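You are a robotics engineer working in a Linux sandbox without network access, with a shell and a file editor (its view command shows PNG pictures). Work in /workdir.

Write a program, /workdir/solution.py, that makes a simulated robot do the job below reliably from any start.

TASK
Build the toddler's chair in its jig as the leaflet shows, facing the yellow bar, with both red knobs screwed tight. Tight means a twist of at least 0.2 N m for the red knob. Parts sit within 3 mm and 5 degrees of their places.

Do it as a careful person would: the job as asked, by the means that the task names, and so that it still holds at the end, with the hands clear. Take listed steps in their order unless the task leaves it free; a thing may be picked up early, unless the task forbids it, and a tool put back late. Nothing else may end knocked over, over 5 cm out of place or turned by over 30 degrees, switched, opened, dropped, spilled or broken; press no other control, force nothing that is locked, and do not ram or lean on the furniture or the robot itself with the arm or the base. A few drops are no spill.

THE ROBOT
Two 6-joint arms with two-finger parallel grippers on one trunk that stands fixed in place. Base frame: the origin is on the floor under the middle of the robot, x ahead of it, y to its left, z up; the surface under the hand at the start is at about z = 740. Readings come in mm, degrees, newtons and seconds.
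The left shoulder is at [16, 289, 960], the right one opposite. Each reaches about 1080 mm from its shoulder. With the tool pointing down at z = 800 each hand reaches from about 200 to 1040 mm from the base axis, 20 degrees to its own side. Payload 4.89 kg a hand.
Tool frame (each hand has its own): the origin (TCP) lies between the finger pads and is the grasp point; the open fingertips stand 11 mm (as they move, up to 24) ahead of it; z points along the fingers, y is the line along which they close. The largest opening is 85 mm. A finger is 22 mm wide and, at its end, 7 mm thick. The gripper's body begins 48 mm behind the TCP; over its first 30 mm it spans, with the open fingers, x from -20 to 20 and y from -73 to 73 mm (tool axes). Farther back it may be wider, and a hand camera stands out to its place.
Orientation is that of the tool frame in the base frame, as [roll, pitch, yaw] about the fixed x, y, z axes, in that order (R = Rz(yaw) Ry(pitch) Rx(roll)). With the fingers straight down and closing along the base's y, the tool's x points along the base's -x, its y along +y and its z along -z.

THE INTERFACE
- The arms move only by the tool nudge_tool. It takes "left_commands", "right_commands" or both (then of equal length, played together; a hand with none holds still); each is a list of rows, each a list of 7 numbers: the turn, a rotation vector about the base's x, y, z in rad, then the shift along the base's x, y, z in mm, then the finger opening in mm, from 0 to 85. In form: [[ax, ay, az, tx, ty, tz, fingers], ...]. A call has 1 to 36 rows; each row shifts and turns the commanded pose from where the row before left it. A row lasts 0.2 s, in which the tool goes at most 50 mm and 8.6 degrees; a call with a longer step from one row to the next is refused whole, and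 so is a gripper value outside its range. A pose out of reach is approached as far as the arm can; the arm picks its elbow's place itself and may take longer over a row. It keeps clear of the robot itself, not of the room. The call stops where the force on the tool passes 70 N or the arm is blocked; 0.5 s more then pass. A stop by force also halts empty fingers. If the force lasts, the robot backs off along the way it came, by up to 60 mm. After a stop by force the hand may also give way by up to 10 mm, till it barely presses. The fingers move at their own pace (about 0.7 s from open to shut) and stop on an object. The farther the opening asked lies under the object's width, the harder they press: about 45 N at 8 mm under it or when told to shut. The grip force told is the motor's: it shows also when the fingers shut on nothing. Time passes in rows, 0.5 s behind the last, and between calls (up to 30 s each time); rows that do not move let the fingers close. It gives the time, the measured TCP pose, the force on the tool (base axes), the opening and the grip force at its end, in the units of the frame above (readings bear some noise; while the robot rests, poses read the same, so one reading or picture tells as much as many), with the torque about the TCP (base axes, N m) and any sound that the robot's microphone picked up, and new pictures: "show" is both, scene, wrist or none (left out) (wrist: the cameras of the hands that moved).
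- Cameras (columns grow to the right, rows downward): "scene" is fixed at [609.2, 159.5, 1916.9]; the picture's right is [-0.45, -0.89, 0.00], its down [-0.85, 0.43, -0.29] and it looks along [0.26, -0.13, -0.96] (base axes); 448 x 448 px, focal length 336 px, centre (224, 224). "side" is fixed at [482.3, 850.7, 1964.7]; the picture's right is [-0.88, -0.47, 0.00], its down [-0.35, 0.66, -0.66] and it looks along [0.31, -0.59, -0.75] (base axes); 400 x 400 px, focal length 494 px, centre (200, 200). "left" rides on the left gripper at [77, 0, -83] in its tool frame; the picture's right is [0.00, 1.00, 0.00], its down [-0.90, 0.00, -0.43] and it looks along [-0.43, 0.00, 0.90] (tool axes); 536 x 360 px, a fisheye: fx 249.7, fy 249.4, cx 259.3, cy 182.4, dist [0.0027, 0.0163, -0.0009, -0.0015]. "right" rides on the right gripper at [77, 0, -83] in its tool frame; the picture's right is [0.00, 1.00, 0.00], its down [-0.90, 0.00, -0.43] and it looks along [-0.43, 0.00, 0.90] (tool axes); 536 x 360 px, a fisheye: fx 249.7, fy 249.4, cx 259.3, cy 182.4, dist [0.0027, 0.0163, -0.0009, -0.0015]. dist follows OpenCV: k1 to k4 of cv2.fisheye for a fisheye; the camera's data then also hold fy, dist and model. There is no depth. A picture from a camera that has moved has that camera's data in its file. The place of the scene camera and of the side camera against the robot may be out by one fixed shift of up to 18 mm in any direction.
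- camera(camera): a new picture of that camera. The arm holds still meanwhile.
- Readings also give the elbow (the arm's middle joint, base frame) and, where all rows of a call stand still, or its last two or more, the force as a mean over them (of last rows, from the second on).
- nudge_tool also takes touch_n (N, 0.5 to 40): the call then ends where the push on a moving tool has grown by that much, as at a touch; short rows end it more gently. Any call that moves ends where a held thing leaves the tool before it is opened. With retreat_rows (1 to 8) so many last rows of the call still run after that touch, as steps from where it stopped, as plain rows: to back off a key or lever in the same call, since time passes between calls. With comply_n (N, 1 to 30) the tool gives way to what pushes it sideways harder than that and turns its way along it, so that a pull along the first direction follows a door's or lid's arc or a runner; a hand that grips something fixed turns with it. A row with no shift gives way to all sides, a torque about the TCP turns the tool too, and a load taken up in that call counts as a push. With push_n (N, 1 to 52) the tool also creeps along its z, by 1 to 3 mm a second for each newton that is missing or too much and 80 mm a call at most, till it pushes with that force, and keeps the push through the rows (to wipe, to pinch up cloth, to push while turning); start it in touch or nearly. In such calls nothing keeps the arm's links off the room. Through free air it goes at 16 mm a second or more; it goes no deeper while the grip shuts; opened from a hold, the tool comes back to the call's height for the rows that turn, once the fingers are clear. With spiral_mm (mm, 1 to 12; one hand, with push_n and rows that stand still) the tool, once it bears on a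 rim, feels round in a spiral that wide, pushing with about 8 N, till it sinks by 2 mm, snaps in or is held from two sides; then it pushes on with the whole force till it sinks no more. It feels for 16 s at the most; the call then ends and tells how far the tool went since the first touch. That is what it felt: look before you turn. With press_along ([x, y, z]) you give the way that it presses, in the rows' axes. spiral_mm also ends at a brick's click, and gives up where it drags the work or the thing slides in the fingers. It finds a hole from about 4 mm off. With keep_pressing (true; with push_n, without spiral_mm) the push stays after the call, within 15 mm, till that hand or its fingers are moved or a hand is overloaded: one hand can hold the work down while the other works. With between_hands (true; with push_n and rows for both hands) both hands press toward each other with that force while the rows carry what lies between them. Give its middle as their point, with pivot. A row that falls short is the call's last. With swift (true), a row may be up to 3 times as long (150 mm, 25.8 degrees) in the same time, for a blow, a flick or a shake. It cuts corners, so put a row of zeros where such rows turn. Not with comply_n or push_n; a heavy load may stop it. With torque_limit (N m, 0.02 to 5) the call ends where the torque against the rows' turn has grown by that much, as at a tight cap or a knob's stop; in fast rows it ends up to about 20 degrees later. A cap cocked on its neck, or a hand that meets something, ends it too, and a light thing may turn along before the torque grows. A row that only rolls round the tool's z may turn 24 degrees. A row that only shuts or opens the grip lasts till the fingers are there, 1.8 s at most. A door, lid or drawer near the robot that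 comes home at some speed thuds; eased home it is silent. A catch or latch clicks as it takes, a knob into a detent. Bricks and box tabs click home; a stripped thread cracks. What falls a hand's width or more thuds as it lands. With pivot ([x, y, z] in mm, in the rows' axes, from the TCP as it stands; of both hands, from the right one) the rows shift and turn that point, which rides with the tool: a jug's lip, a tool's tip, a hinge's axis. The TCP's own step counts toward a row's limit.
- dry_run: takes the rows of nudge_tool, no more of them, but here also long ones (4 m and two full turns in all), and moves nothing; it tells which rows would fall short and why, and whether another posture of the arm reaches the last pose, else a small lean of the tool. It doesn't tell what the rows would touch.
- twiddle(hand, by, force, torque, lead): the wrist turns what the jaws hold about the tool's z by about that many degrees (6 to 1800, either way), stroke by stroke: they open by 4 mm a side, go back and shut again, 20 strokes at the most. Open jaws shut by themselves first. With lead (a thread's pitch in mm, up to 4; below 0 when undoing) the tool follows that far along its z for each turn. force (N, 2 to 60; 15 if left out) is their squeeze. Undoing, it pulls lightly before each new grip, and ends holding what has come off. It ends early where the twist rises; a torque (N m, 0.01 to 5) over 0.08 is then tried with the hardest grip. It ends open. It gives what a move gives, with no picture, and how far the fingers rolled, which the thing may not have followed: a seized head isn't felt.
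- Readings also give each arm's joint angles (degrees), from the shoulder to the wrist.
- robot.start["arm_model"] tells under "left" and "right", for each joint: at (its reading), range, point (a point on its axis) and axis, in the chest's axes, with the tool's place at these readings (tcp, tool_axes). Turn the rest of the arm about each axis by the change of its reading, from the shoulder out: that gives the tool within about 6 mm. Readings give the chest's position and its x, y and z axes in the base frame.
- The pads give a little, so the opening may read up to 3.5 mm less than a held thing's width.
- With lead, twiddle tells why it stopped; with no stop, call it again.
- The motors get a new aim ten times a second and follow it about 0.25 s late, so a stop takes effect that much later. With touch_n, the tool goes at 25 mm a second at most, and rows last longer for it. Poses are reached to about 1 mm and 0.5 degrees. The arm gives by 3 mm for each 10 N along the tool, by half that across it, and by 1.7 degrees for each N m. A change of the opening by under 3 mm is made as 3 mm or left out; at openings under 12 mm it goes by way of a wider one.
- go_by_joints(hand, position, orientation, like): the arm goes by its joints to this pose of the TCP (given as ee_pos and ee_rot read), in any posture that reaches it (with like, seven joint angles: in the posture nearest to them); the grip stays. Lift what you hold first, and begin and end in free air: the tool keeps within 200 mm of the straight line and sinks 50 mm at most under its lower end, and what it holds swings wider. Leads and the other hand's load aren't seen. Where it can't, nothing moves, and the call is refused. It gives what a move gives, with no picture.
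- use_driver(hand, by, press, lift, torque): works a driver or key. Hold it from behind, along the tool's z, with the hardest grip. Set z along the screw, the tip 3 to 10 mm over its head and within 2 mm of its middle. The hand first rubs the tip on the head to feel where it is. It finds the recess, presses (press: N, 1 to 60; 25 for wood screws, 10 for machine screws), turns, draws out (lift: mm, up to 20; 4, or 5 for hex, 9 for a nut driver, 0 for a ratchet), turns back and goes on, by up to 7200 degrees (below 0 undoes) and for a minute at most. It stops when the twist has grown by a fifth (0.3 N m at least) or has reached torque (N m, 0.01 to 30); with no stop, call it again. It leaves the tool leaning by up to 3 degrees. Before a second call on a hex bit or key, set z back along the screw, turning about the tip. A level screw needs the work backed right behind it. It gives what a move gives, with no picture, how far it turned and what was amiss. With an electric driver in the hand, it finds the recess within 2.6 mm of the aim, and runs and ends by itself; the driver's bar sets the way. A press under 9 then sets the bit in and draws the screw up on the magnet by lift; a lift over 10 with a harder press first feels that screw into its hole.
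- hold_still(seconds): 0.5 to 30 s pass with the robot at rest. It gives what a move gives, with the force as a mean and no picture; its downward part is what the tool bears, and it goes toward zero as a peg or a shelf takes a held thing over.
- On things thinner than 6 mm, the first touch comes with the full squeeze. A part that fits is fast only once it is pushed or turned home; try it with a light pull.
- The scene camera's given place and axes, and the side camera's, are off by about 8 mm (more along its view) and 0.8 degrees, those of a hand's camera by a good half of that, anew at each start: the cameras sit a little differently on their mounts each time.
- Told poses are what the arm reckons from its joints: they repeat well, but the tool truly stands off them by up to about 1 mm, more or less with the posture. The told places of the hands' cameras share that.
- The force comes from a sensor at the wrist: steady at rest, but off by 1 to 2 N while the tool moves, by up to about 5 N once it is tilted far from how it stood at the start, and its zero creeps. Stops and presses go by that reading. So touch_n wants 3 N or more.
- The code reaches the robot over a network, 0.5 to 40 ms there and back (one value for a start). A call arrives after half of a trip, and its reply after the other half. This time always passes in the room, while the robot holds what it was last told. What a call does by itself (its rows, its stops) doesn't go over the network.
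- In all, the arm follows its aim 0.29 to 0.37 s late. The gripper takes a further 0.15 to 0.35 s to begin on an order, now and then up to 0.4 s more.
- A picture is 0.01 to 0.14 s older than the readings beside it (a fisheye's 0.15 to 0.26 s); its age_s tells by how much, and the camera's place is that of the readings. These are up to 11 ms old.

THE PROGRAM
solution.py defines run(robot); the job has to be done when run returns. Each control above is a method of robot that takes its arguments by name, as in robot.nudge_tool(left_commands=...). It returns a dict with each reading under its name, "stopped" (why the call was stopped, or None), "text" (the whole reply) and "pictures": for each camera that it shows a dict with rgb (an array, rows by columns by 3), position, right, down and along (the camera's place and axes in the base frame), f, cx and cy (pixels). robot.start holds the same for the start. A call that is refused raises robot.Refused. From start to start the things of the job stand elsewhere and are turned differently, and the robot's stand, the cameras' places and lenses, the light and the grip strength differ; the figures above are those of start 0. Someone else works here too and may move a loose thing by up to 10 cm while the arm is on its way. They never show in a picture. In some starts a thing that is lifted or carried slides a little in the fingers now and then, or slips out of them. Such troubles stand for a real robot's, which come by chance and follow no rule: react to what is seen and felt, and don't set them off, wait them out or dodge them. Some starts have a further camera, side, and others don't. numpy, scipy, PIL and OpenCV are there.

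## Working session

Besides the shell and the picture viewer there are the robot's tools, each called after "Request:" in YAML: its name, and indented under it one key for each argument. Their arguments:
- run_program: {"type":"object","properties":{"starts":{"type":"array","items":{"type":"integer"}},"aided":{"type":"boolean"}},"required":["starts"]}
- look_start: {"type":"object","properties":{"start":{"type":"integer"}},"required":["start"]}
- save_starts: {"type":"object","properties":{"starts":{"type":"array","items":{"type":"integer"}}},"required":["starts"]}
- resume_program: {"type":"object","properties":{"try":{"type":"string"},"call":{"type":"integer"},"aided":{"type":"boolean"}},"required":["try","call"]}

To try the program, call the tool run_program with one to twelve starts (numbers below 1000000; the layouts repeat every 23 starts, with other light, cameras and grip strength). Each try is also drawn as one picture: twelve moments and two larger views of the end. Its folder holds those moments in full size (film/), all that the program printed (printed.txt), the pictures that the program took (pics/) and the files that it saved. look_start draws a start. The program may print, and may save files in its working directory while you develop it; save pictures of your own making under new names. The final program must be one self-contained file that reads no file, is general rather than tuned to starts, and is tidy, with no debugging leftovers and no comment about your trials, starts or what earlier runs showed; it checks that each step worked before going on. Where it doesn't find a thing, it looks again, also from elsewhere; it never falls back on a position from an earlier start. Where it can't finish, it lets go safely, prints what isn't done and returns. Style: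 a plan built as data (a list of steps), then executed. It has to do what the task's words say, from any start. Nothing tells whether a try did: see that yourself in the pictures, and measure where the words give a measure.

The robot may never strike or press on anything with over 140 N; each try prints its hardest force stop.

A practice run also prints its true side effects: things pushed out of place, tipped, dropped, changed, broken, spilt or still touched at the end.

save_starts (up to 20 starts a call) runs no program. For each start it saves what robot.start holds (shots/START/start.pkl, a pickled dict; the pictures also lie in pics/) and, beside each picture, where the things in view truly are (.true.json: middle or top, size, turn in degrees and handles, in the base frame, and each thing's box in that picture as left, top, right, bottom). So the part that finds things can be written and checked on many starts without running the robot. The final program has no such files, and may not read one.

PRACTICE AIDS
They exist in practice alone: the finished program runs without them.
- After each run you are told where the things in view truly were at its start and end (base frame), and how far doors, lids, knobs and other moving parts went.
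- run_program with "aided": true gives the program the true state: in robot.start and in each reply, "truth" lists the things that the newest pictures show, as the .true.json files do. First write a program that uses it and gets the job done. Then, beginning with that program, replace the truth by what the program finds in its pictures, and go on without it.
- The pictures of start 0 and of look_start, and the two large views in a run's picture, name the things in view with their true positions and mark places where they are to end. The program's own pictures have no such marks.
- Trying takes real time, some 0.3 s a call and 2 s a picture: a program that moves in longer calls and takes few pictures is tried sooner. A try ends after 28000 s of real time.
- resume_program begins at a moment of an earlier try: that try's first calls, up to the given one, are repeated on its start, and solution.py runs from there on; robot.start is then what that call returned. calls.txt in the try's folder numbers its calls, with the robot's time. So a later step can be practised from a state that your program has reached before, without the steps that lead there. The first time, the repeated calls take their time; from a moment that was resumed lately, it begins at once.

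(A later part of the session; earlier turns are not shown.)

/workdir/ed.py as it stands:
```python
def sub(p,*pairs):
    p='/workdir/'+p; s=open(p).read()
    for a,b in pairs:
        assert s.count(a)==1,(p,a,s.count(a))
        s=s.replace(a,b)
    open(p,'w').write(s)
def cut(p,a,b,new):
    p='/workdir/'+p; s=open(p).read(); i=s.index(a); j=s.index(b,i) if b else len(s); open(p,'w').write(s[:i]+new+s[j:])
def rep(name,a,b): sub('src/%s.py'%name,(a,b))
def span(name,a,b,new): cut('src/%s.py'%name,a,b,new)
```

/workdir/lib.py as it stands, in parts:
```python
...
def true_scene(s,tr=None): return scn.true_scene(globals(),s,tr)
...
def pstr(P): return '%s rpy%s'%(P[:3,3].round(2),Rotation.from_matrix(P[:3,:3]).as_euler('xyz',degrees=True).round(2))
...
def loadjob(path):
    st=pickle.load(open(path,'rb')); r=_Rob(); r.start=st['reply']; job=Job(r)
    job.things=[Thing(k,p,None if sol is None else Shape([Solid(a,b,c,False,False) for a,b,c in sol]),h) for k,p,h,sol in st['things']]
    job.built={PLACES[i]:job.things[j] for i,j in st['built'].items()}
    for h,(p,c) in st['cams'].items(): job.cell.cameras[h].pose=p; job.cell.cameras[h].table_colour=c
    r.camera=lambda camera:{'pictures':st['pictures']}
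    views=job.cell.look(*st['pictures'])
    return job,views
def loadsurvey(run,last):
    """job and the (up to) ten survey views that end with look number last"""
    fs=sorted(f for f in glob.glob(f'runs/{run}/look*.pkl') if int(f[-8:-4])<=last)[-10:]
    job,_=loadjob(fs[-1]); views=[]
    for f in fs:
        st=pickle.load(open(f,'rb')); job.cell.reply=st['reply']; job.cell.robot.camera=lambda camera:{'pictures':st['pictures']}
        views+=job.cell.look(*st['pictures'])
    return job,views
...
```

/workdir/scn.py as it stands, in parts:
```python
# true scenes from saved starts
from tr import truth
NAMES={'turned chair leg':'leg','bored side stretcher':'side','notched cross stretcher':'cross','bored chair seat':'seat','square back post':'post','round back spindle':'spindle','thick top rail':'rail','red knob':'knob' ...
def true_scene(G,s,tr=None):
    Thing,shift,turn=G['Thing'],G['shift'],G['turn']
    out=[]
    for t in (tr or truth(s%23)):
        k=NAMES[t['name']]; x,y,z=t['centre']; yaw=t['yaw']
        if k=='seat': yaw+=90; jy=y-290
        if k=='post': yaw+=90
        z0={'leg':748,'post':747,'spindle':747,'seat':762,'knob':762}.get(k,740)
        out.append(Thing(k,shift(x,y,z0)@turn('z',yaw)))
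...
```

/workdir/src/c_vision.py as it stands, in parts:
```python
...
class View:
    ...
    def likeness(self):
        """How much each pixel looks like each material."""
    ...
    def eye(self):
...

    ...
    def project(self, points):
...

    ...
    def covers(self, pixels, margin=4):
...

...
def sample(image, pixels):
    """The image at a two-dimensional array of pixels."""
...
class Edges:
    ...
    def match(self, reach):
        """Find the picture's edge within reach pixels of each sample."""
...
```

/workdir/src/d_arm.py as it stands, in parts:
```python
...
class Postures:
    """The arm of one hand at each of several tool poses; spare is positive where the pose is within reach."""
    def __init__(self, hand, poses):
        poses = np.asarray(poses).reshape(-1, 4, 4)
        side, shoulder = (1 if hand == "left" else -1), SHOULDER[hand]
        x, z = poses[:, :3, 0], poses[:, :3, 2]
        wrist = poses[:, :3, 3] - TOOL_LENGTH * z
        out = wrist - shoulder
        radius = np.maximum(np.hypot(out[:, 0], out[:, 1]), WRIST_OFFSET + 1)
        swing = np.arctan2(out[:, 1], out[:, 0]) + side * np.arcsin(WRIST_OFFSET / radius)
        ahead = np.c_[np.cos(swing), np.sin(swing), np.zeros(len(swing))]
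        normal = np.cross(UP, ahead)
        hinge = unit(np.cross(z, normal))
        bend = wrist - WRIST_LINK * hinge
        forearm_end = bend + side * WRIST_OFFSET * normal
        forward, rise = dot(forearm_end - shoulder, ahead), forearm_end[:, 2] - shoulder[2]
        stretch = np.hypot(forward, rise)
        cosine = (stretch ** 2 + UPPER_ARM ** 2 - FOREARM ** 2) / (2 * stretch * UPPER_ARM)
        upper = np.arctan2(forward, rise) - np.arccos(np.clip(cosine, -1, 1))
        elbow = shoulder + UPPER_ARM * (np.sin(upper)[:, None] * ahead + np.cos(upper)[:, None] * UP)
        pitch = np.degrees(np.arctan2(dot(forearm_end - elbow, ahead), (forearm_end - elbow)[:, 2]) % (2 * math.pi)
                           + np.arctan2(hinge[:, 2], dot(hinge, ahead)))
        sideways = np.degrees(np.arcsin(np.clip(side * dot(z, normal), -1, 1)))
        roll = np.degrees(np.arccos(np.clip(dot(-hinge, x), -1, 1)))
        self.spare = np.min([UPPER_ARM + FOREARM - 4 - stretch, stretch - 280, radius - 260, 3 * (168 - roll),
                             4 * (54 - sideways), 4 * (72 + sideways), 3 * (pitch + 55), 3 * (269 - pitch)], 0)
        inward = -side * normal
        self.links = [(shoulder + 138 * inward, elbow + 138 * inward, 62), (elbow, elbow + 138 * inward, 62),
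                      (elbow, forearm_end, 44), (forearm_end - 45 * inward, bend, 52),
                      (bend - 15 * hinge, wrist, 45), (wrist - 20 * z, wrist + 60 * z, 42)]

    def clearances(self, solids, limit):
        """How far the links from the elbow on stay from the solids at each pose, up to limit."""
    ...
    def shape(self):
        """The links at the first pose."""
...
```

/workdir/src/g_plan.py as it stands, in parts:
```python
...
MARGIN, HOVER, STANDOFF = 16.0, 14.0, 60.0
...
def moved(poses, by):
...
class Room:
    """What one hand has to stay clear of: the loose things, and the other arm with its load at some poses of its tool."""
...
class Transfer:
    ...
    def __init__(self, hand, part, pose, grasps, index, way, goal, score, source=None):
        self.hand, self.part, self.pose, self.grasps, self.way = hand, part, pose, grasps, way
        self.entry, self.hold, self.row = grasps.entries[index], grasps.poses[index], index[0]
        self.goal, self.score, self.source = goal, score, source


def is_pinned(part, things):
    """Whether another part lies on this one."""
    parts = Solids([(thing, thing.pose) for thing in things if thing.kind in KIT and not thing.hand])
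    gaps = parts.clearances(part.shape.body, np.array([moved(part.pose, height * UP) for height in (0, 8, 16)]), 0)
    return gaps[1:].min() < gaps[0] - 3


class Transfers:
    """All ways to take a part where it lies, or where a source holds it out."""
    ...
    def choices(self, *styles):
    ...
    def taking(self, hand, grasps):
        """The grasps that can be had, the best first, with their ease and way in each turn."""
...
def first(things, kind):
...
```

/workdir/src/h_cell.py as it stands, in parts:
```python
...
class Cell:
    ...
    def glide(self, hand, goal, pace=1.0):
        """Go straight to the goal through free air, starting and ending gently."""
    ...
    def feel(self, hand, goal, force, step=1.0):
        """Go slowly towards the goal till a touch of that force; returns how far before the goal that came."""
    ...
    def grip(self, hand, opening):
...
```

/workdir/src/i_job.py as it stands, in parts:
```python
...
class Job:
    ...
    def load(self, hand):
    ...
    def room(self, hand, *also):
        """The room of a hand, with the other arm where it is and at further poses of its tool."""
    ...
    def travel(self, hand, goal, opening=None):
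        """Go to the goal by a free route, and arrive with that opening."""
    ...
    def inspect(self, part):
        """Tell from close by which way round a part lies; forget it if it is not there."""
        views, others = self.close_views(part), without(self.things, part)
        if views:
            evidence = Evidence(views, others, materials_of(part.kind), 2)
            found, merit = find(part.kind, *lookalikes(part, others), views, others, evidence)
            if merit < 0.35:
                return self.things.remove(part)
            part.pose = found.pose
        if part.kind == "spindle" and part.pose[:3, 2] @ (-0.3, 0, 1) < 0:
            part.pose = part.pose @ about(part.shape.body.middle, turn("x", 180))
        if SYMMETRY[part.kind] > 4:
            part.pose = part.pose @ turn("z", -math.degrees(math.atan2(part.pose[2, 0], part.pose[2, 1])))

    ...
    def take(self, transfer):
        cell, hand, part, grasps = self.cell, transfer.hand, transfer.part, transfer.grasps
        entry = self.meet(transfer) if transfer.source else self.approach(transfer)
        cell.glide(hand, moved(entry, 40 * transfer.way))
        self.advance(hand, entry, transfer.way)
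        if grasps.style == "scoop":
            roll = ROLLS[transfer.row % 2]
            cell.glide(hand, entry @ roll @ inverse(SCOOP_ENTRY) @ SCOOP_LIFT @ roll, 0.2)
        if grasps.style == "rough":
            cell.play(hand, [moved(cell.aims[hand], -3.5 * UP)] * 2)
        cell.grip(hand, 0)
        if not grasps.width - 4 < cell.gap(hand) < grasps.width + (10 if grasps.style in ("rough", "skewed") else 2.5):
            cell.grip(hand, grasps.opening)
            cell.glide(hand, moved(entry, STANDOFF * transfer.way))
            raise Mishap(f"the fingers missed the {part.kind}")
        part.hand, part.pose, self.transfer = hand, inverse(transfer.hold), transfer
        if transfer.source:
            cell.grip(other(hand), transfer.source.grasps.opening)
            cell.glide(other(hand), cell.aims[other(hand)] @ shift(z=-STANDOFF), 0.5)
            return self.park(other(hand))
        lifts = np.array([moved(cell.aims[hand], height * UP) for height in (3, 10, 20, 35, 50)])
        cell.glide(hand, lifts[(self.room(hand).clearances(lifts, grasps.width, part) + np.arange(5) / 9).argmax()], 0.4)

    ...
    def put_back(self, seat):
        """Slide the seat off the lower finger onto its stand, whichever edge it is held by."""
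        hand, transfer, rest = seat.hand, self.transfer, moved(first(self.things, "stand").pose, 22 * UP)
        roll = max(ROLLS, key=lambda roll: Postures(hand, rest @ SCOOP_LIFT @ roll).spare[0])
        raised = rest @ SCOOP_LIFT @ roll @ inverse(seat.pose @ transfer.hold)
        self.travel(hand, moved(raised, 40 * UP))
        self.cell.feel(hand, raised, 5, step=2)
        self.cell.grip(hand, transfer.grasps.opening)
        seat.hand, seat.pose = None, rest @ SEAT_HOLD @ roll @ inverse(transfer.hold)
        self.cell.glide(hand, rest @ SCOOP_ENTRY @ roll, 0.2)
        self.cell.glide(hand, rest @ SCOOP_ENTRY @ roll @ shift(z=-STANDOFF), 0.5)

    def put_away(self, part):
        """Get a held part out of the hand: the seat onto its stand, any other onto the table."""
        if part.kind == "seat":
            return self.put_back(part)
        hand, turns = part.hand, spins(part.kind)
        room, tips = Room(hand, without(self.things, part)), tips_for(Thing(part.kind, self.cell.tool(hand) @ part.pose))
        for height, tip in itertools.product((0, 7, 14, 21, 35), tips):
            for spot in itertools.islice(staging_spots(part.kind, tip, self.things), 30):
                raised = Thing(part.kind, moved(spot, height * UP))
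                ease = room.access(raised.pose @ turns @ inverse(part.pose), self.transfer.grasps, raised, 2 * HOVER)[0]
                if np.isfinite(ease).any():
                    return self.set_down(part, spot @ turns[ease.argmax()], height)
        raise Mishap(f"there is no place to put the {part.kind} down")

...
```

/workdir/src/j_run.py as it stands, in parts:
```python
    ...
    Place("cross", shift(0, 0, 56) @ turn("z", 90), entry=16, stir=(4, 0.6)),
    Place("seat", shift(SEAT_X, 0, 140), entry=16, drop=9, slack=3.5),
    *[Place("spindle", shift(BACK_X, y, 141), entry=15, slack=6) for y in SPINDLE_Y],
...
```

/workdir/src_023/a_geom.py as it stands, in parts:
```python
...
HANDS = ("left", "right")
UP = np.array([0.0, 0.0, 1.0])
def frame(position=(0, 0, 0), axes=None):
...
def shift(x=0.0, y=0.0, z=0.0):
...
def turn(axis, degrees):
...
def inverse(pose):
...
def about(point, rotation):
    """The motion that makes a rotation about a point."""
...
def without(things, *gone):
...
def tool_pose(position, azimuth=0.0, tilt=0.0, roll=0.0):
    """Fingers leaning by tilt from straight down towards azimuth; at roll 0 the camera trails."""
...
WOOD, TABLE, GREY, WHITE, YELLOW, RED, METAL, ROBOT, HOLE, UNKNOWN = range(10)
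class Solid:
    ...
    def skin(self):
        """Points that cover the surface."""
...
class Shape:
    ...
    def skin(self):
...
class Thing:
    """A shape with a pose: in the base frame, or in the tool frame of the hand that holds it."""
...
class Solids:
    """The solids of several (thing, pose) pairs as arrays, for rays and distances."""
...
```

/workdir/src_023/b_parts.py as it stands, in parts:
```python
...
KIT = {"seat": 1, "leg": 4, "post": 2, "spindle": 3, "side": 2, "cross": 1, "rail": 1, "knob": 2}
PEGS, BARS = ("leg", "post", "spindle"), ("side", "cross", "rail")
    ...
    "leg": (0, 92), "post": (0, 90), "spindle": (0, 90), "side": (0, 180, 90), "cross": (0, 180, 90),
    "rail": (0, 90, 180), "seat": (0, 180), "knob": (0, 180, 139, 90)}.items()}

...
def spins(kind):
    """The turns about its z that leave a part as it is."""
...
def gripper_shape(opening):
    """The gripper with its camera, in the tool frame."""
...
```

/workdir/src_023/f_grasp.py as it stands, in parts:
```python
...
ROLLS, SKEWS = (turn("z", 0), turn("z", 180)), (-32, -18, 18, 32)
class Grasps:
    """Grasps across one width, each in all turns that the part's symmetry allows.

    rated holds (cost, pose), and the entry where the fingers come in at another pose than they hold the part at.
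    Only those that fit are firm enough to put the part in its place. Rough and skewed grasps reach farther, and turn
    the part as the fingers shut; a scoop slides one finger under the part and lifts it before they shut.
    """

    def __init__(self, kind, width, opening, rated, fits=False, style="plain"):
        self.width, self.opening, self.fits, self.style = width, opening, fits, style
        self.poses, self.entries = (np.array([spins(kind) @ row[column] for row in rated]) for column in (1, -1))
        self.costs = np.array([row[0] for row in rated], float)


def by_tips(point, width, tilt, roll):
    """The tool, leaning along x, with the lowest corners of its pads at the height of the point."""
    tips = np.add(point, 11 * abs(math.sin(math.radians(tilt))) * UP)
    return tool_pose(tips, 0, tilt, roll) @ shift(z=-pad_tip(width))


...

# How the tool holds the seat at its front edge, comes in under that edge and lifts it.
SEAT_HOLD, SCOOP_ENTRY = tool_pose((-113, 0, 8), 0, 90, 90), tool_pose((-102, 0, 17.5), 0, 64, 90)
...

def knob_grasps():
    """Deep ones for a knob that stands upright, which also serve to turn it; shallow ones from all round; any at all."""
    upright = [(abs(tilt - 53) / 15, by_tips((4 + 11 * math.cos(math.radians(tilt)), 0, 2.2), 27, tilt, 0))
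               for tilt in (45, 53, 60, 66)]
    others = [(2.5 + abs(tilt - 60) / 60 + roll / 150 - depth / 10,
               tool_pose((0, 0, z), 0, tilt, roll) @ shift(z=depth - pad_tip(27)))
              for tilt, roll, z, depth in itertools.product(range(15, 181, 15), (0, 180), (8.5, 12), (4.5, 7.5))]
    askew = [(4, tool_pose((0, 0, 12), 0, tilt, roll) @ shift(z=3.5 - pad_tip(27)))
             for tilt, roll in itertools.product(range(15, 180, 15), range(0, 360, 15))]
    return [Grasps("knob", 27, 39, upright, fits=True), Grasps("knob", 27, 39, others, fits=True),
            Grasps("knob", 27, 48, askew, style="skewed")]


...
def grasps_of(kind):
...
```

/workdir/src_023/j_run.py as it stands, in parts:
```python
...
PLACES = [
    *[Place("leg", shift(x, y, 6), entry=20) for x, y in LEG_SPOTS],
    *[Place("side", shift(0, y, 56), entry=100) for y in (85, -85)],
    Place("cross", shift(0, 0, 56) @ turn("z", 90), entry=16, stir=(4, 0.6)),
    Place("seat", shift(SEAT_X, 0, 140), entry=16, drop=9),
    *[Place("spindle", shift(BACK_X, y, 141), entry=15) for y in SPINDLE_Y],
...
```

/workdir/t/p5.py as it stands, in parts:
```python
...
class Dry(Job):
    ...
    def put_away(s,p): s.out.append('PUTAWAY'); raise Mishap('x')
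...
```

```bash
cd /workdir && cat > t/d5.py <<'E'
from lib import *
import re
for f in sorted(glob.glob('runs/02[0-3]_start*/log.txt')):
    kind=None; out=[]
    for l in open(f):
        if l.startswith('  take'): kind=l.split()[1]
        if l.startswith('  insert'): kind=None
        m=re.match(r'    #\d+ \d+s (\w) .*touch_n.: [568].*?\[([^\]]*)\] rpy\[([^\]]*)\] dev \[([^\]]*)\]',l)
        if m and kind=='seat':
            h='left' if m.group(1)=='l' else 'right'; P=frame(np.fromstring(m.group(2),sep=' '),Rotation.from_euler('xyz',np.fromstring(m.group(3),sep=' '),degrees=True).as_matrix())
            A=Postures(h,P); a,b,r=A.links[3]
            out.append('%s end %s dev %s%s'%(h[0],a[0].round(),np.fromstring(m.group(4),sep=' '),' B'*('blocked' in l)))
    if out:
        st=pickle.load(open(sorted(glob.glob(f[:-7]+'look*.pkl'))[12],'rb')); tb=[t for t in st['things'] if t[0]=='table'][0][3][0]
        print(f[5:17],'front %.0f'%(tb[0][0,3]-tb[1][0]),out[0])
E
./py t/d5.py; cat v/p5a.txt | tail -1
```

```text
020_start1/l front 566 l end [555. 148. 791.] dev [-0.7  0.3  4.9]
020_start10/ front 563 l end [555. 150. 792.] dev [ 0.5 -0.1 -1.2]
020_start12/ front 569 l end [543. 203. 792.] dev [-0.1  0.1  0.3]
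020_start14/ front 569 r end [ 542. -205.  790.] dev [0.4 0.  0.1]
020_start16/ front 563 l end [543. 205. 790.] dev [-0.   0.5 -0. ]
020_start22/ front 569 l end [516. 313. 793.] dev [-0.1  0.5 -0.2]
020_start3/l front 566 l end [543. 204. 788.] dev [ 0.2 -0.  -0.2]
021_start11/ front 571 l end [554. 151. 791.] dev [-0.3  0.6  4.5]
021_start13/ front 571 l end [544. 207. 791.] dev [-0.2  0.5 -0. ]
021_start15/ front 571 l end [553. 146. 794.] dev [0.2 0.  0.5]
021_start17/ front 574 l end [528. 261. 789.] dev [-0.   0.1 -0.8]
021_start18/ front 571 l end [542. 207. 792.] dev [ 0.4 -0.1  0.5]
021_start19/ front 571 l end [511. 319. 787.] dev [-0.4 -0.1 -0.1]
021_start20/ front 574 l end [542. 207. 793.] dev [0.6 0.6 0.3]
021_start4/l front 580 l end [542. 208. 794.] dev [ 0.1 -0.2  0.7]
021_start5/l front 571 l end [541. 206. 791.] dev [0.4 0.1 0.7]
021_start7/l front 577 l end [543. 203. 789.] dev [ 0.1  0.1 -0. ]
021_start8/l front 574 l end [545. 203. 788.] dev [0.2 0.2 0.5]
021_start9/l front 580 l end [548. 146. 799.] dev [-9.2  0.3 12.9] B
023_start101 front 574 l end [555. 148. 792.] dev [-1.4  0.3  6. ]
023_start103 front 574 l end [553. 149. 792.] dev [0.4 0.2 1. ]
023_start104 front 577 l end [543. 202. 789.] dev [-1.1 -0.4 -0.3]
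023_start105 front 568 l end [545. 203. 786.] dev [ 0.2  0.4 -0.2]
023_start106 front 568 r end [ 544. -203.  782.] dev [-0.6 -0.7  0.1]
023_start107 front 577 l end [428. 468. 788.] dev [-1.  -0.3  0.1]
023_start108 front 574 l end [542. 201. 793.] dev [ 0.4  0.3 -0.1]
023_start110 front 577 l end [543. 207. 790.] dev [-0.4  0.1 -0.3]
11 [cross(1046,-35,-21)>l(703,-475,-60)] l r r r si:l5.2(24) si:r5.4(24) cr:r6.3(0) se:l6.1(-113) r r r r r ra:l1.6(-64) r r 51s
```

```bash
cd /workdir && ls runs/023_start101/film runs/023_start103/film shots | head -60 | tr '\n' ' '; python -c "
from PIL import Image
import glob
a=[Image.open(f).convert('RGB') for f in (sorted(glob.glob('runs/021_start9/film/*'))[6],sorted(glob.glob('runs/023_start101/film/*'))[0],sorted(glob.glob('runs/023_start103/film/*'))[0])]
print([i.size for i in a])
W=sum(i.width for i in a); im=Image.new('RGB',(W,max(i.height for i in a))); x=0
for i in a: im.paste(i,(x,0)); x+=i.width
im.thumbnail((1500,700)); im.save('v/a.png')"
```

```text
runs/023_start101/film: 00_0s.png 01_79s.png 02_137s.png 03_229s.png 04_368s.png 05_571s.png 06_804s.png 07_1052s.png 08_1299s.png 09_1600s.png 10_1971s.png 11_2367s.png  runs/023_start103/film: 00_0s.png 01_38s.png 02_114s.png 03_174s.png 04_278s.png 05_399s.png 06_620s.png 07_857s.png 08_1062s.png 09_1244s.png 10_1539s.png 11_1774s.png  shots: 0 1 10 11 12 13 14 15 16 17 18 19 2 20 21 22 23 24 25 26 27 28 29 3 30 31 32 33 34 35 36 [(640, 400), (640, 400), (640, 400)]
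```

View /workdir/v/a.png

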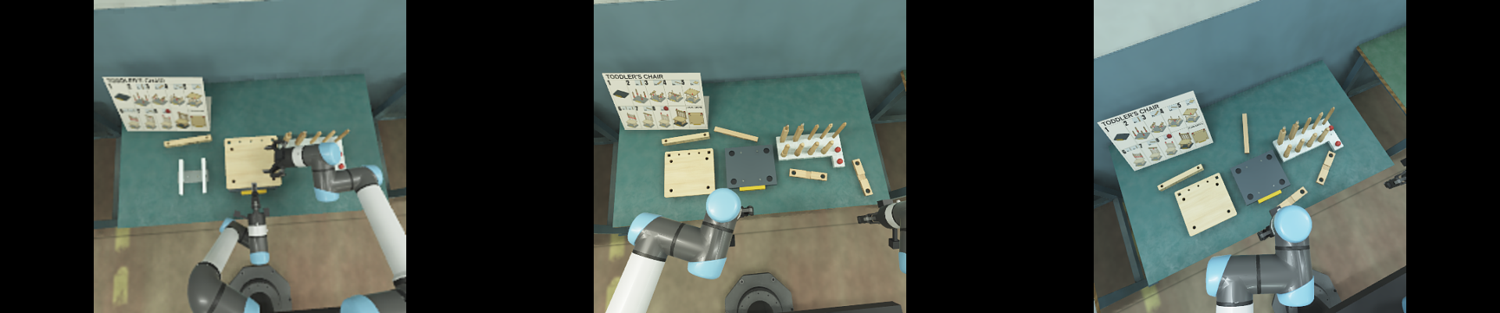

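```bash
cd /workdir && cat > t/ed3.py <<'E'
from ed import *
rep('d_arm','(forearm_end - 45 * inward, bend, 52)','(forearm_end - 45 * inward, bend, 57)')
span('f_grasp','# How the tool holds the seat','def knob_grasps','''# How the tool holds the seat at its front edge, where it sags; how it comes in under that edge and lifts it.
SEAT_HOLD, SCOOP_ENTRY = tool_pose((-113, 0, 8), 0, 92, 90), tool_pose((-102, 0, 17.5), 0, 64, 90)
SCOOP_LIFT = shift(5, 0, 45) @ about((-113, 0, 0.5), turn("y", -12)) @ SCOOP_ENTRY


def seat_grasps():
    """At any edge: at its middle, or beside that and slanting, which keeps the wrist off the table."""
    edges = [(quarters % 2 + (quarters == 2), turn("z", 90 * quarters) @ shift(-6 * (quarters % 2))) for quarters in range(4)]
    slants = [(0.3 * (side == 0), shift(y=30 * side) @ SEAT_HOLD @ about((0, 0, 14), turn("y", 14 * side)) @ roll)
              for side in (0, 1, -1) for roll in ROLLS]
    holds = [(cost + extra, edge, slant) for cost, edge in edges for extra, slant in slants]
    scoop = SCOOP_ENTRY @ inverse(SEAT_HOLD)
    return [Grasps("seat", 16, 40, [(cost, edge @ hold, edge @ scoop @ hold) for cost, edge, hold in holds], True, "scoop"),
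            Grasps("seat", 16, 40, [(cost, edge @ hold) for cost, edge, hold in holds], True)]


''')
E
./py t/ed3.py; cat > t/q1.py <<'E'
from lib import *
for g in grasps_of('seat')[:1]:
    for k in range(6): print(g.costs[k],pstr(g.poses[k,0]),g.poses[k,0][:3,2],pstr(g.entries[k,0]))
for s in (15,22):
    T=true_scene(s); c=first(T,'cross'); print(s,pstr(c.pose),first(T,'jig').pose[:2,3],[(t.kind,t.pose[:2,3].round()) for t in T if t.kind in BARS+('leaflet',)])
    tr=Transfers(c,T)
    for h,g in tr.choices('plain','rough','skewed'):
        r,e,w=tr.taking(h,g)
        if len(r): print('  ',h,g.style,g.fits,len(r),e.max())
E
./py t/q1.py
```

```text
0.3 [-113.    0.    8.] rpy[88.  0. 90.] [1.   0.   0.03] [-102.    -0.    17.5] rpy[116.   0.  90.]
0.3 [-113.    0.    8.] rpy[-88.   0. -90.] [1.   0.   0.03] [-102.    -0.    17.5] rpy[-116.    0.  -90.]
0.0 [-112.58   26.61    8.01] rpy[ 88.06   0.48 103.99] [0.97 0.24 0.03] [-101.63   26.61   17.32] rpy[115.33  -6.09 102.63]
0.0 [-112.58   26.61    8.01] rpy[-88.06  -0.48 -76.01] [0.97 0.24 0.03] [-101.63   26.61   17.32] rpy[-115.33    6.09  -77.37]
0.0 [-112.58  -26.61    8.01] rpy[88.06 -0.48 76.01] [ 0.97 -0.24  0.03] [-101.63  -26.61   17.32] rpy[115.33   6.09  77.37]
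0.0 [-112.58  -26.61    8.01] rpy[ -88.06    0.48 -103.99] [ 0.97 -0.24  0.03] [-101.63  -26.61   17.32] rpy[-115.33   -6.09 -102.63]
15 [958. 321. 740.] rpy[  0.   0. -43.] [800.   0.] [('side', array([ 690., -416.])), ('side', array([ 629., -192.])), ('cross', array([958., 321.])), ('rail', array([1058.,  -73.])), ('leaflet', array([1086.,  385.]))]
22 [804. 321. 740.] rpy[  0.   0. 169.] [800. 150.] [('side', array([ 727., -149.])), ('side', array([1020.,  123.])), ('cross', array([804., 321.])), ('rail', array([978., 453.])), ('leaflet', array([1086.,  535.]))]
```

```bash
cd /workdir && for r in 021_start15 020_start22; do grep -A9 "take cross" runs/$r/log.txt | head -10 | sed -E "s/ +/ /g; s/\[ /[/g; s/ \]/]/g; s/ dev.*//" | cut -c1-150; done; cat >> t/q1.py <<'E'
    import __main__
    for lim in (57,58.5):
      for gr in grasps_of('cross'):
        P=(c.pose@gr.entries).reshape(-1,4,4)
        for h in HANDS:
            A=Postures(h,P); room=Room(h,without(T,c))
            g=room.solids.clearances(gripper_shape(gr.opening).body,P,16); a=A.clearances(room.solids,16)
            ok=(g>1.2)&(A.spare>-60)
            for k in np.flatnonzero(ok)[np.argsort(-np.minimum(A.spare,4*a)[ok])][:2]:
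                if lim==57: print('   ',h,gr.style,gr.fits,pstr(P[k]),'spare %.0f grip %.1f arm %.1f'%(A.spare[k],g[k],a[k]))
E
./py t/q1.py | tail -n +7
```

```text
 take cross left score 6.0 [957.3 321.7 740.] rpy[0. 0. 136.7] way [-0.19 0.18 0.97] goal [798.9 0.1 796.] rpy[0. 0. 90.]
 #166 369s r 4 [770.3 -84.8 922.8] rpy[179.9 4.1 179.9]
 #167 374s r 19 [559.9 -480.1 1119.5] rpy[179.7 9.9 -179.8]
 #168 375s r 1 [559.8 -480.1 1119.6] rpy[179.7 9.9 -179.8]
 #169 377s l 1 [775.9 47.4 971.2] rpy[179.5 -59.9 -79.9]
 #170 384s l 31 [941.8 336.4 826.7] rpy[179.8 15.1 136.6]
 look0171 ('left',)
 confirm cross True 0.97/129 [957.8 320.9 740.] rpy[0. 0. 136.5]
 #172 385s l 3 [945.5 332.7 807.2] rpy[-179.8 14.9 136.7]
 #173 388s l 11 {'touch_n': 7} [953.7 324.7 769.2] rpy[-179.8 14.9 136.7]
 take cross left rough score 1.2 [803.6 322.3 740.] rpy[0. 0. 168.3] way [0.04 0.17 0.98] goal [614. 53. 740.] rpy[0. 0. 90.]
 #51 136s l 1 [560.7 480.1 1120.2] rpy[-180. 9.9 -180.]
 #52 140s l 19 [926.7 311.4 827.4] rpy[-170.1 0. 168.5]
 look0053 ('left',)
 confirm cross True 0.54/54 [804. 322. 740.] rpy[0. 0. 169.]
 #54 141s l 3 [926.1 309.6 808.2] rpy[-170.1 0. 169.]
 #55 144s l 11 {'touch_n': 7} [925.5 302.8 768.4] rpy[-170.1 0. 169.]
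 #56 146s l 1 [925.9 303. 770.1] rpy[-170.2 0. 169.]
 #57 149s l 7 [925.6 302.2 819.2] rpy[-170.1 0.2 169.2]
 #58 151s l 7 [856.7 302.6 859.] rpy[-170.1 0.1 169.]
15 [958. 321. 740.] rpy[  0.   0. -43.] [800.   0.] [('side', array([ 690., -416.])), ('side', array([ 629., -192.])), ('cross', array([958., 321.])), ('rail', array([1058.,  -73.])), ('leaflet', array([1086.,  385.]))]
    left rough False [1022.9   248.46  773.12] rpy[-158.24  -37.93  -44.78] spare 66 grip 1.8 arm 16.0
    left rough False [1022.72  250.42  773.12] rpy[-158.24  -37.93  -56.78] spare 79 grip 1.8 arm 16.0
    left plain True [953.43 325.26 768.68] rpy[180. -15. -43.] spare 72 grip 4.0 arm 16.0
    left plain True [953.43 325.26 768.68] rpy[180.  15. 137.] spare 72 grip 4.0 arm 16.0
    left plain False [1020.11  263.09  767.36] rpy[-180.   45.  137.] spare 68 grip 2.0 arm 16.0
    left plain False [1020.11  263.09  767.36] rpy[180. -45. -43.] spare 68 grip 3.6 arm 16.0
    left skewed False [972.41 314.12 768.08] rpy[180. -40. -61.] spare 82 grip 3.7 arm 16.0
    left skewed False [972.41 314.12 768.08] rpy[180.  40. 119.] spare 82 grip 3.7 arm 16.0
22 [804. 321. 740.] rpy[  0.   0. 169.] [800. 150.] [('side', array([ 727., -149.])), ('side', array([1020.,  123.])), ('cross', array([804., 321.])), ('rail', array([978., 453.])), ('leaflet', array([1086.,  535.]))]
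    left rough False [913.44 302.3  767.08] rpy[-174.   -0.  169.] spare 58 grip 1.3 arm 16.0
    left rough False [913.44 302.3  767.08] rpy[-174.    0.  169.] spare 58 grip 1.3 arm 16.0
    left plain False [912.96 299.82 766.66] rpy[-180.   -0.  169.] spare 61 grip 1.3 arm 16.0
    left plain False [912.96 299.82 766.66] rpy[180.   0. 169.] spare 61 grip 1.3 arm 16.0
```

```bash
cd /workdir && cat > t/ed4.py <<'E'
from ed import *
rep('g_plan','''    """Whether another part lies on this one."""
    parts = Solids([(thing, thing.pose) for thing in things if thing.kind in KIT and not thing.hand])''','''    """Whether a bar or a peg lies on the part."""
    parts = Solids([(thing, thing.pose) for thing in things if thing.kind in BARS + PEGS and not thing.hand])''')
span('f_grasp','''    rated holds (cost, pose)''','def by_tips','''    rated holds (cost, pose), and where they differ from that pose, where the fingers shut and where they come in.
    Only those that fit are firm enough to put the part in its place. Rough and skewed grasps reach farther, and turn
    the part as the fingers shut; a scoop slides one finger under the part and lifts it before they shut.
    """

    def __init__(self, kind, width, opening, rated, fits=False, style="plain"):
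        self.width, self.opening, self.fits, self.style = width, opening, fits, style
        self.poses, self.shuts, self.entries = (np.array([spins(kind) @ row[min(column, len(row) - 1)] for row in rated])
                                                for column in (1, 2, 3))
        self.costs = np.array([row[0] for row in rated], float)


''')
span('f_grasp','# How the tool holds the seat','def knob_grasps','''def seat_grasps():
    """At any edge, the front first: at its middle, or beside that and slanting, which keeps the wrist off the table."""
    sagging, entry = tool_pose((-113, 0, 8), 0, 92, 90), tool_pose((-102, 0, 17.5), 0, 64, 90)
    lifted, rated = shift(5, 0, 45) @ about((-113, 0, 0.5), turn("y", -12)) @ entry, []
    for quarters, side, roll in itertools.product(range(4), (0, 1, -1), ROLLS):
        spot = turn("z", 90 * quarters) @ shift(-6 * (quarters % 2), 30 * side)
        slant = about((0, 0, 14), turn("y", -14 * side)) @ roll
        rated.append((quarters % 2 + (quarters == 2) + 0.3 * (side == 0),
                      *(spot @ pose @ slant for pose in (sagging, lifted, entry))))
    return [Grasps("seat", 16, 40, rated, fits=True, style="scoop"),
            Grasps("seat", 16, 40, [row[:2] for row in rated], fits=True)]


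''')
rep('g_plan','''        self.entry, self.hold, self.row = grasps.entries[index], grasps.poses[index], index[0]
        self.goal, self.score, self.source = goal, score, source''','''        self.entry, self.shut, self.hold = grasps.entries[index], grasps.shuts[index], grasps.poses[index]
        self.row, self.goal, self.score, self.source = index[0], goal, score, source''')
rep('i_job','''            roll = ROLLS[transfer.row % 2]
            cell.glide(hand, entry @ roll @ inverse(SCOOP_ENTRY) @ SCOOP_LIFT @ roll, 0.2)
''','''            cell.glide(hand, entry @ inverse(transfer.entry) @ transfer.shut, 0.2)
''')
span('i_job','''        hand, transfer, rest = seat.hand''','''    def put_away(self''','''        hand, transfer, scoops = seat.hand, self.transfer, grasps_of("seat")[0]
        rest, at_front = moved(first(self.things, "stand").pose, 22 * UP), transfer.row % (len(scoops.costs) // 4)
        hold, lifted, entry = (rest @ poses[at_front, 0] for poses in (scoops.poses, scoops.shuts, scoops.entries))
        raised = lifted @ inverse(seat.pose @ transfer.hold)
        self.travel(hand, moved(raised, 40 * UP))
        self.cell.feel(hand, raised, 5, step=2)
        self.cell.grip(hand, scoops.opening)
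        seat.hand, seat.pose = None, hold @ inverse(transfer.hold)
        self.cell.glide(hand, entry, 0.2)
        self.cell.glide(hand, entry @ shift(z=-STANDOFF), 0.5)

''')
rep('i_job','''        if part.kind == "spindle" and part.pose[:3, 2] @ (-0.3, 0, 1) < 0:''','''        if part.kind in ("spindle", "seat") and part.pose[:3, 2] @ (-0.3, 0, 1) < 0:''')
rep('b_parts','''"seat": (0, 180), "knob"''','''"seat": (0,), "knob"''')
rep('j_run','drop=9, slack=3.5','drop=10, slack=3')
rep('j_run','drop=10, slack=3','drop=10')
E
./py t/ed4.py; ./py t/q1.py | head -6;  (./py t/p5.py 15 14 1 > v/p5a.txt & ./py t/p5.py 22 9 20 > v/p5b.txt; wait; cat v/p5a.txt v/p5b.txt | cut -c1-220); grep -n "SEAT_HOLD\|SCOOP_" src/*.py
```

```text
0.3 [-113.    0.    8.] rpy[88.  0. 90.] [1.   0.   0.03] [-102.     0.    17.5] rpy[116.   0.  90.]
0.3 [-113.    0.    8.] rpy[-88.   0. -90.] [1.   0.   0.03] [-102.     0.    17.5] rpy[-116.   -0.  -90.]
0.0 [-112.58   33.39    8.01] rpy[88.06 -0.48 76.01] [ 0.97 -0.24  0.03] [-101.63   33.39   17.32] rpy[115.33   6.09  77.37]
0.0 [-112.58   33.39    8.01] rpy[ -88.06    0.48 -103.99] [ 0.97 -0.24  0.03] [-101.63   33.39   17.32] rpy[-115.33   -6.09 -102.63]
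0.0 [-112.58  -33.39    8.01] rpy[ 88.06   0.48 103.99] [0.97 0.24 0.03] [-101.63  -33.39   17.32] rpy[115.33  -6.09 102.63]
0.0 [-112.58  -33.39    8.01] rpy[-88.06  -0.48 -76.01] [0.97 0.24 0.03] [-101.63  -33.39   17.32] rpy[-115.33    6.09  -77.37]
15 l r r r si:l5.2(24) si:r5.2(-24) cr:l6.0(-6) PUTAWAY FAIL x 46s
14 [cross(1039,-21,-158)>r(623,-55,-90)] [rail(975,259,-88)>l(663,-300,-90)] r r r r si:r5.1(24) [post(916,-284,0)>r(775,-348,157)] [side(1021,-192,92)>r~(603,-510,90)] si:r5.1(-24) cr:r6.3(0) HANDOVER se:r6.6(-112) r r 
1 [cross(1032,314,-91)>l~(623,15,-90)] [rail(961,232,-102)>l~(603,-265,-90)] l r r r si:l4.9(-24) si:r5.1(-24) cr:l6.3(0) PUTAWAY FAIL x 64s
22 [side(1020,123,-176)>l(703,-20,-180)] [cross(804,321,169)>l~(623,155,90)] l l l r si:l5.5(24) si:l5.4(24) cr:l6.3(0) se:l5.8(-113) r r r l l ra:l3.5(-19) l r 63s
9 [cross(975,58,70)>r(623,-20,90)] l r r r si:r4.9(-24) si:r5.2(24) cr:l6.3(0) PUTAWAY FAIL x 58s
20 [cross(1039,349,-90)>l~(603,-335,-90)] [rail(963,353,-97)>l(963,470,-60)] l l r r si:l5.3(-24) si:r5.0(-24) cr:r6.1(6) PUTAWAY FAIL x 67s
src/g_plan.py:8:SCOOP_ROOM = Shape([box((-300, -110), 110, (-22, 60))])
src/g_plan.py:281:    taken = without(things + later, part) + [Thing("room", seat.pose, SCOOP_ROOM) for seat in seats]
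```

```bash
cd /workdir && cat > t/q2.py <<'E'
from lib import *
for s in (14,1,20):
    T=true_scene(s); jig=first(T,'jig'); tb=first(T,'table'); print(s,jig.pose[:2,3],tb.shape.skin.min(0))
    built=[Thing(p.kind,jig.pose@p.home) for p in PLACES[:7]]
    goal=moved(jig.pose@PLACES[7].home,10*UP); g=grasps_of('seat')[0]
    for h in HANDS:
        P=goal@g.poses[:6,0]; A=Postures(h,P)
        print(h,'spare',A.spare.round(),'arm',A.clearances(Solids([(tb,tb.pose)]),30).round(1),'grip',Solids([(t,t.pose) for t in built+[jig]]).clearances(gripper_shape(40).body,P,30).round(1),A.links[3][0][::2].round().tolist())
E
./py t/q2.py
```

```text
14 [800. -50.] [ 568. -620.  700.]
left spare [ 67.  67.  62.  62. -13. -13.] arm [-7.3 -7.3 -4.9 -4.9 -7.  -7. ] grip [30. 30. 30. 30. 30. 30.] [[567.0, 90.0, 790.0], [553.0, 197.0, 790.0], [590.0, -16.0, 790.0]]
right spare [57. 57. 15. 15. 37. 37.] arm [-2.2 -2.2 -7.  -7.   9.9  9.9] grip [30. 30. 30. 30. 30. 30.] [[545.0, -205.0, 790.0], [573.0, -99.0, 790.0], [523.0, -310.0, 790.0]]
1 [800.   0.] [ 568. -620.  700.]
left spare [71. 71. 49. 49.  0.  0.] arm [-6.1 -6.1  0.5  0.5 -7.  -7. ] grip [30. 30. 30. 30. 30. 30.] [[557.0, 147.0, 790.0], [539.0, 254.0, 790.0], [582.0, 42.0, 790.0]]
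right spare [71. 71.  0.  0. 49. 49.] arm [-6.1 -6.1 -7.  -7.   0.5  0.5] grip [30. 30. 30. 30. 30. 30.] [[557.0, -147.0, 790.0], [582.0, -42.0, 790.0], [539.0, -254.0, 790.0]]
20 [800.  50.] [ 568. -620.  700.]
left spare [57. 57. 37. 37. 15. 15.] arm [-2.2 -2.2  9.9  9.9 -7.  -7. ] grip [30. 30. 30. 30. 30. 30.] [[545.0, 205.0, 790.0], [523.0, 310.0, 790.0], [573.0, 99.0, 790.0]]
right spare [ 67.  67. -13. -13.  62.  62.] arm [-7.3 -7.3 -7.  -7.  -4.9 -4.9] grip [30. 30. 30. 30. 30. 30.] [[567.0, -90.0, 790.0], [590.0, 16.0, 790.0], [553.0, -197.0, 790.0]]
```

```bash
cd /workdir && sed -i 's/30 \* side)/38 * side)/; s/turn("y", -14 \* side)/turn("y", -22 * side)/' src/f_grasp.py && ./py t/q2.py && cat > t/e3.py <<'E'
from lib import *
for run in ('020_start1','020_start10','021_start4','021_start9','023_start101','023_start106','023_start110'):
    fs=sorted(glob.glob(f'runs/{run}/look*.pkl')); job,_=loadjob(fs[10]); j2,views=loadsurvey(run,int(fs[9][-8:-4]))
    for v in views: v.camera=job.cell.cameras[v.hand]
    tb=first(job.things,'table'); f0=tb.shape.skin[:,0].min()
    xs=np.arange(540,610,1.); ys=np.arange(-400,500,10.); L=np.stack(np.meshgrid(xs,ys,[740.]),-1)[:,:,0]; out=[]
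    for v in views:
        p=v.project(L); ok=v.covers(p).all(1); d=np.linalg.norm(L[:,35]-v.eye()[:3,3],axis=1); ok&=d<480
        t=sample(v.likeness[...,TABLE].copy(),p); ok&=(t[:,-15:].min(1)>0.8)&(t[:,:10].max(1)<0.3)
        if ok.sum()>5: out.append(round(float(np.median(610-t[ok].sum(1)))))
    print(run,round(f0),out)
E
./py t/e3.py
```

```text
14 [800. -50.] [ 568. -620.  700.]
left spare [ 67.  67.  55.  55. -52. -52.] arm [-7.3 -7.3 -4.  -4.  -6.5 -6.5] grip [30.  30.  28.5 28.5 28.5 28.5] [[567.0, 90.0, 790.0], [551.0, 245.0, 790.0], [606.0, -63.0, 791.0]]
right spare [ 57.  57. -27. -27.  32.  32.] arm [-2.2 -2.2 -6.6 -6.6 13.6 13.6] grip [30.  30.  28.5 28.5 28.5 28.5] [[545.0, -205.0, 790.0], [591.0, -52.0, 790.0], [518.0, -357.0, 790.0]]
1 [800.   0.] [ 568. -620.  700.]
left spare [ 71.  71.  43.  43. -40. -40.] arm [-6.1 -6.1  2.7  2.7 -6.5 -6.5] grip [30.  30.  28.5 28.5 28.5 28.5] [[557.0, 147.0, 790.0], [536.0, 302.0, 790.0], [599.0, -6.0, 790.0]]
right spare [ 71.  71. -40. -40.  43.  43.] arm [-6.1 -6.1 -6.5 -6.5  2.7  2.7] grip [30.  30.  28.5 28.5 28.5 28.5] [[557.0, -147.0, 790.0], [599.0, 6.0, 790.0], [536.0, -302.0, 790.0]]
20 [800.  50.] [ 568. -620.  700.]
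left spare [ 57.  57.  32.  32. -27. -27.] arm [-2.2 -2.2 13.6 13.6 -6.6 -6.6] grip [30.  30.  28.5 28.5 28.5 28.5] [[545.0, 205.0, 790.0], [518.0, 357.0, 790.0], [591.0, 52.0, 790.0]]
right spare [ 67.  67. -52. -52.  55.  55.] arm [-7.3 -7.3 -6.5 -6.5 -4.  -4. ] grip [30.  30.  28.5 28.5 28.5 28.5] [[567.0, -90.0, 790.0], [606.0, 63.0, 791.0], [551.0, -245.0, 790.0]]
020_start1 566 [571, 570, 571]
020_start10 563 [571, 571]
021_start4 580 [572, 573]
021_start9 580 [570, 571]
023_start101 574 [571, 571]
023_start106 568 [570, 571, 571]
023_start110 577 [571, 572]
```

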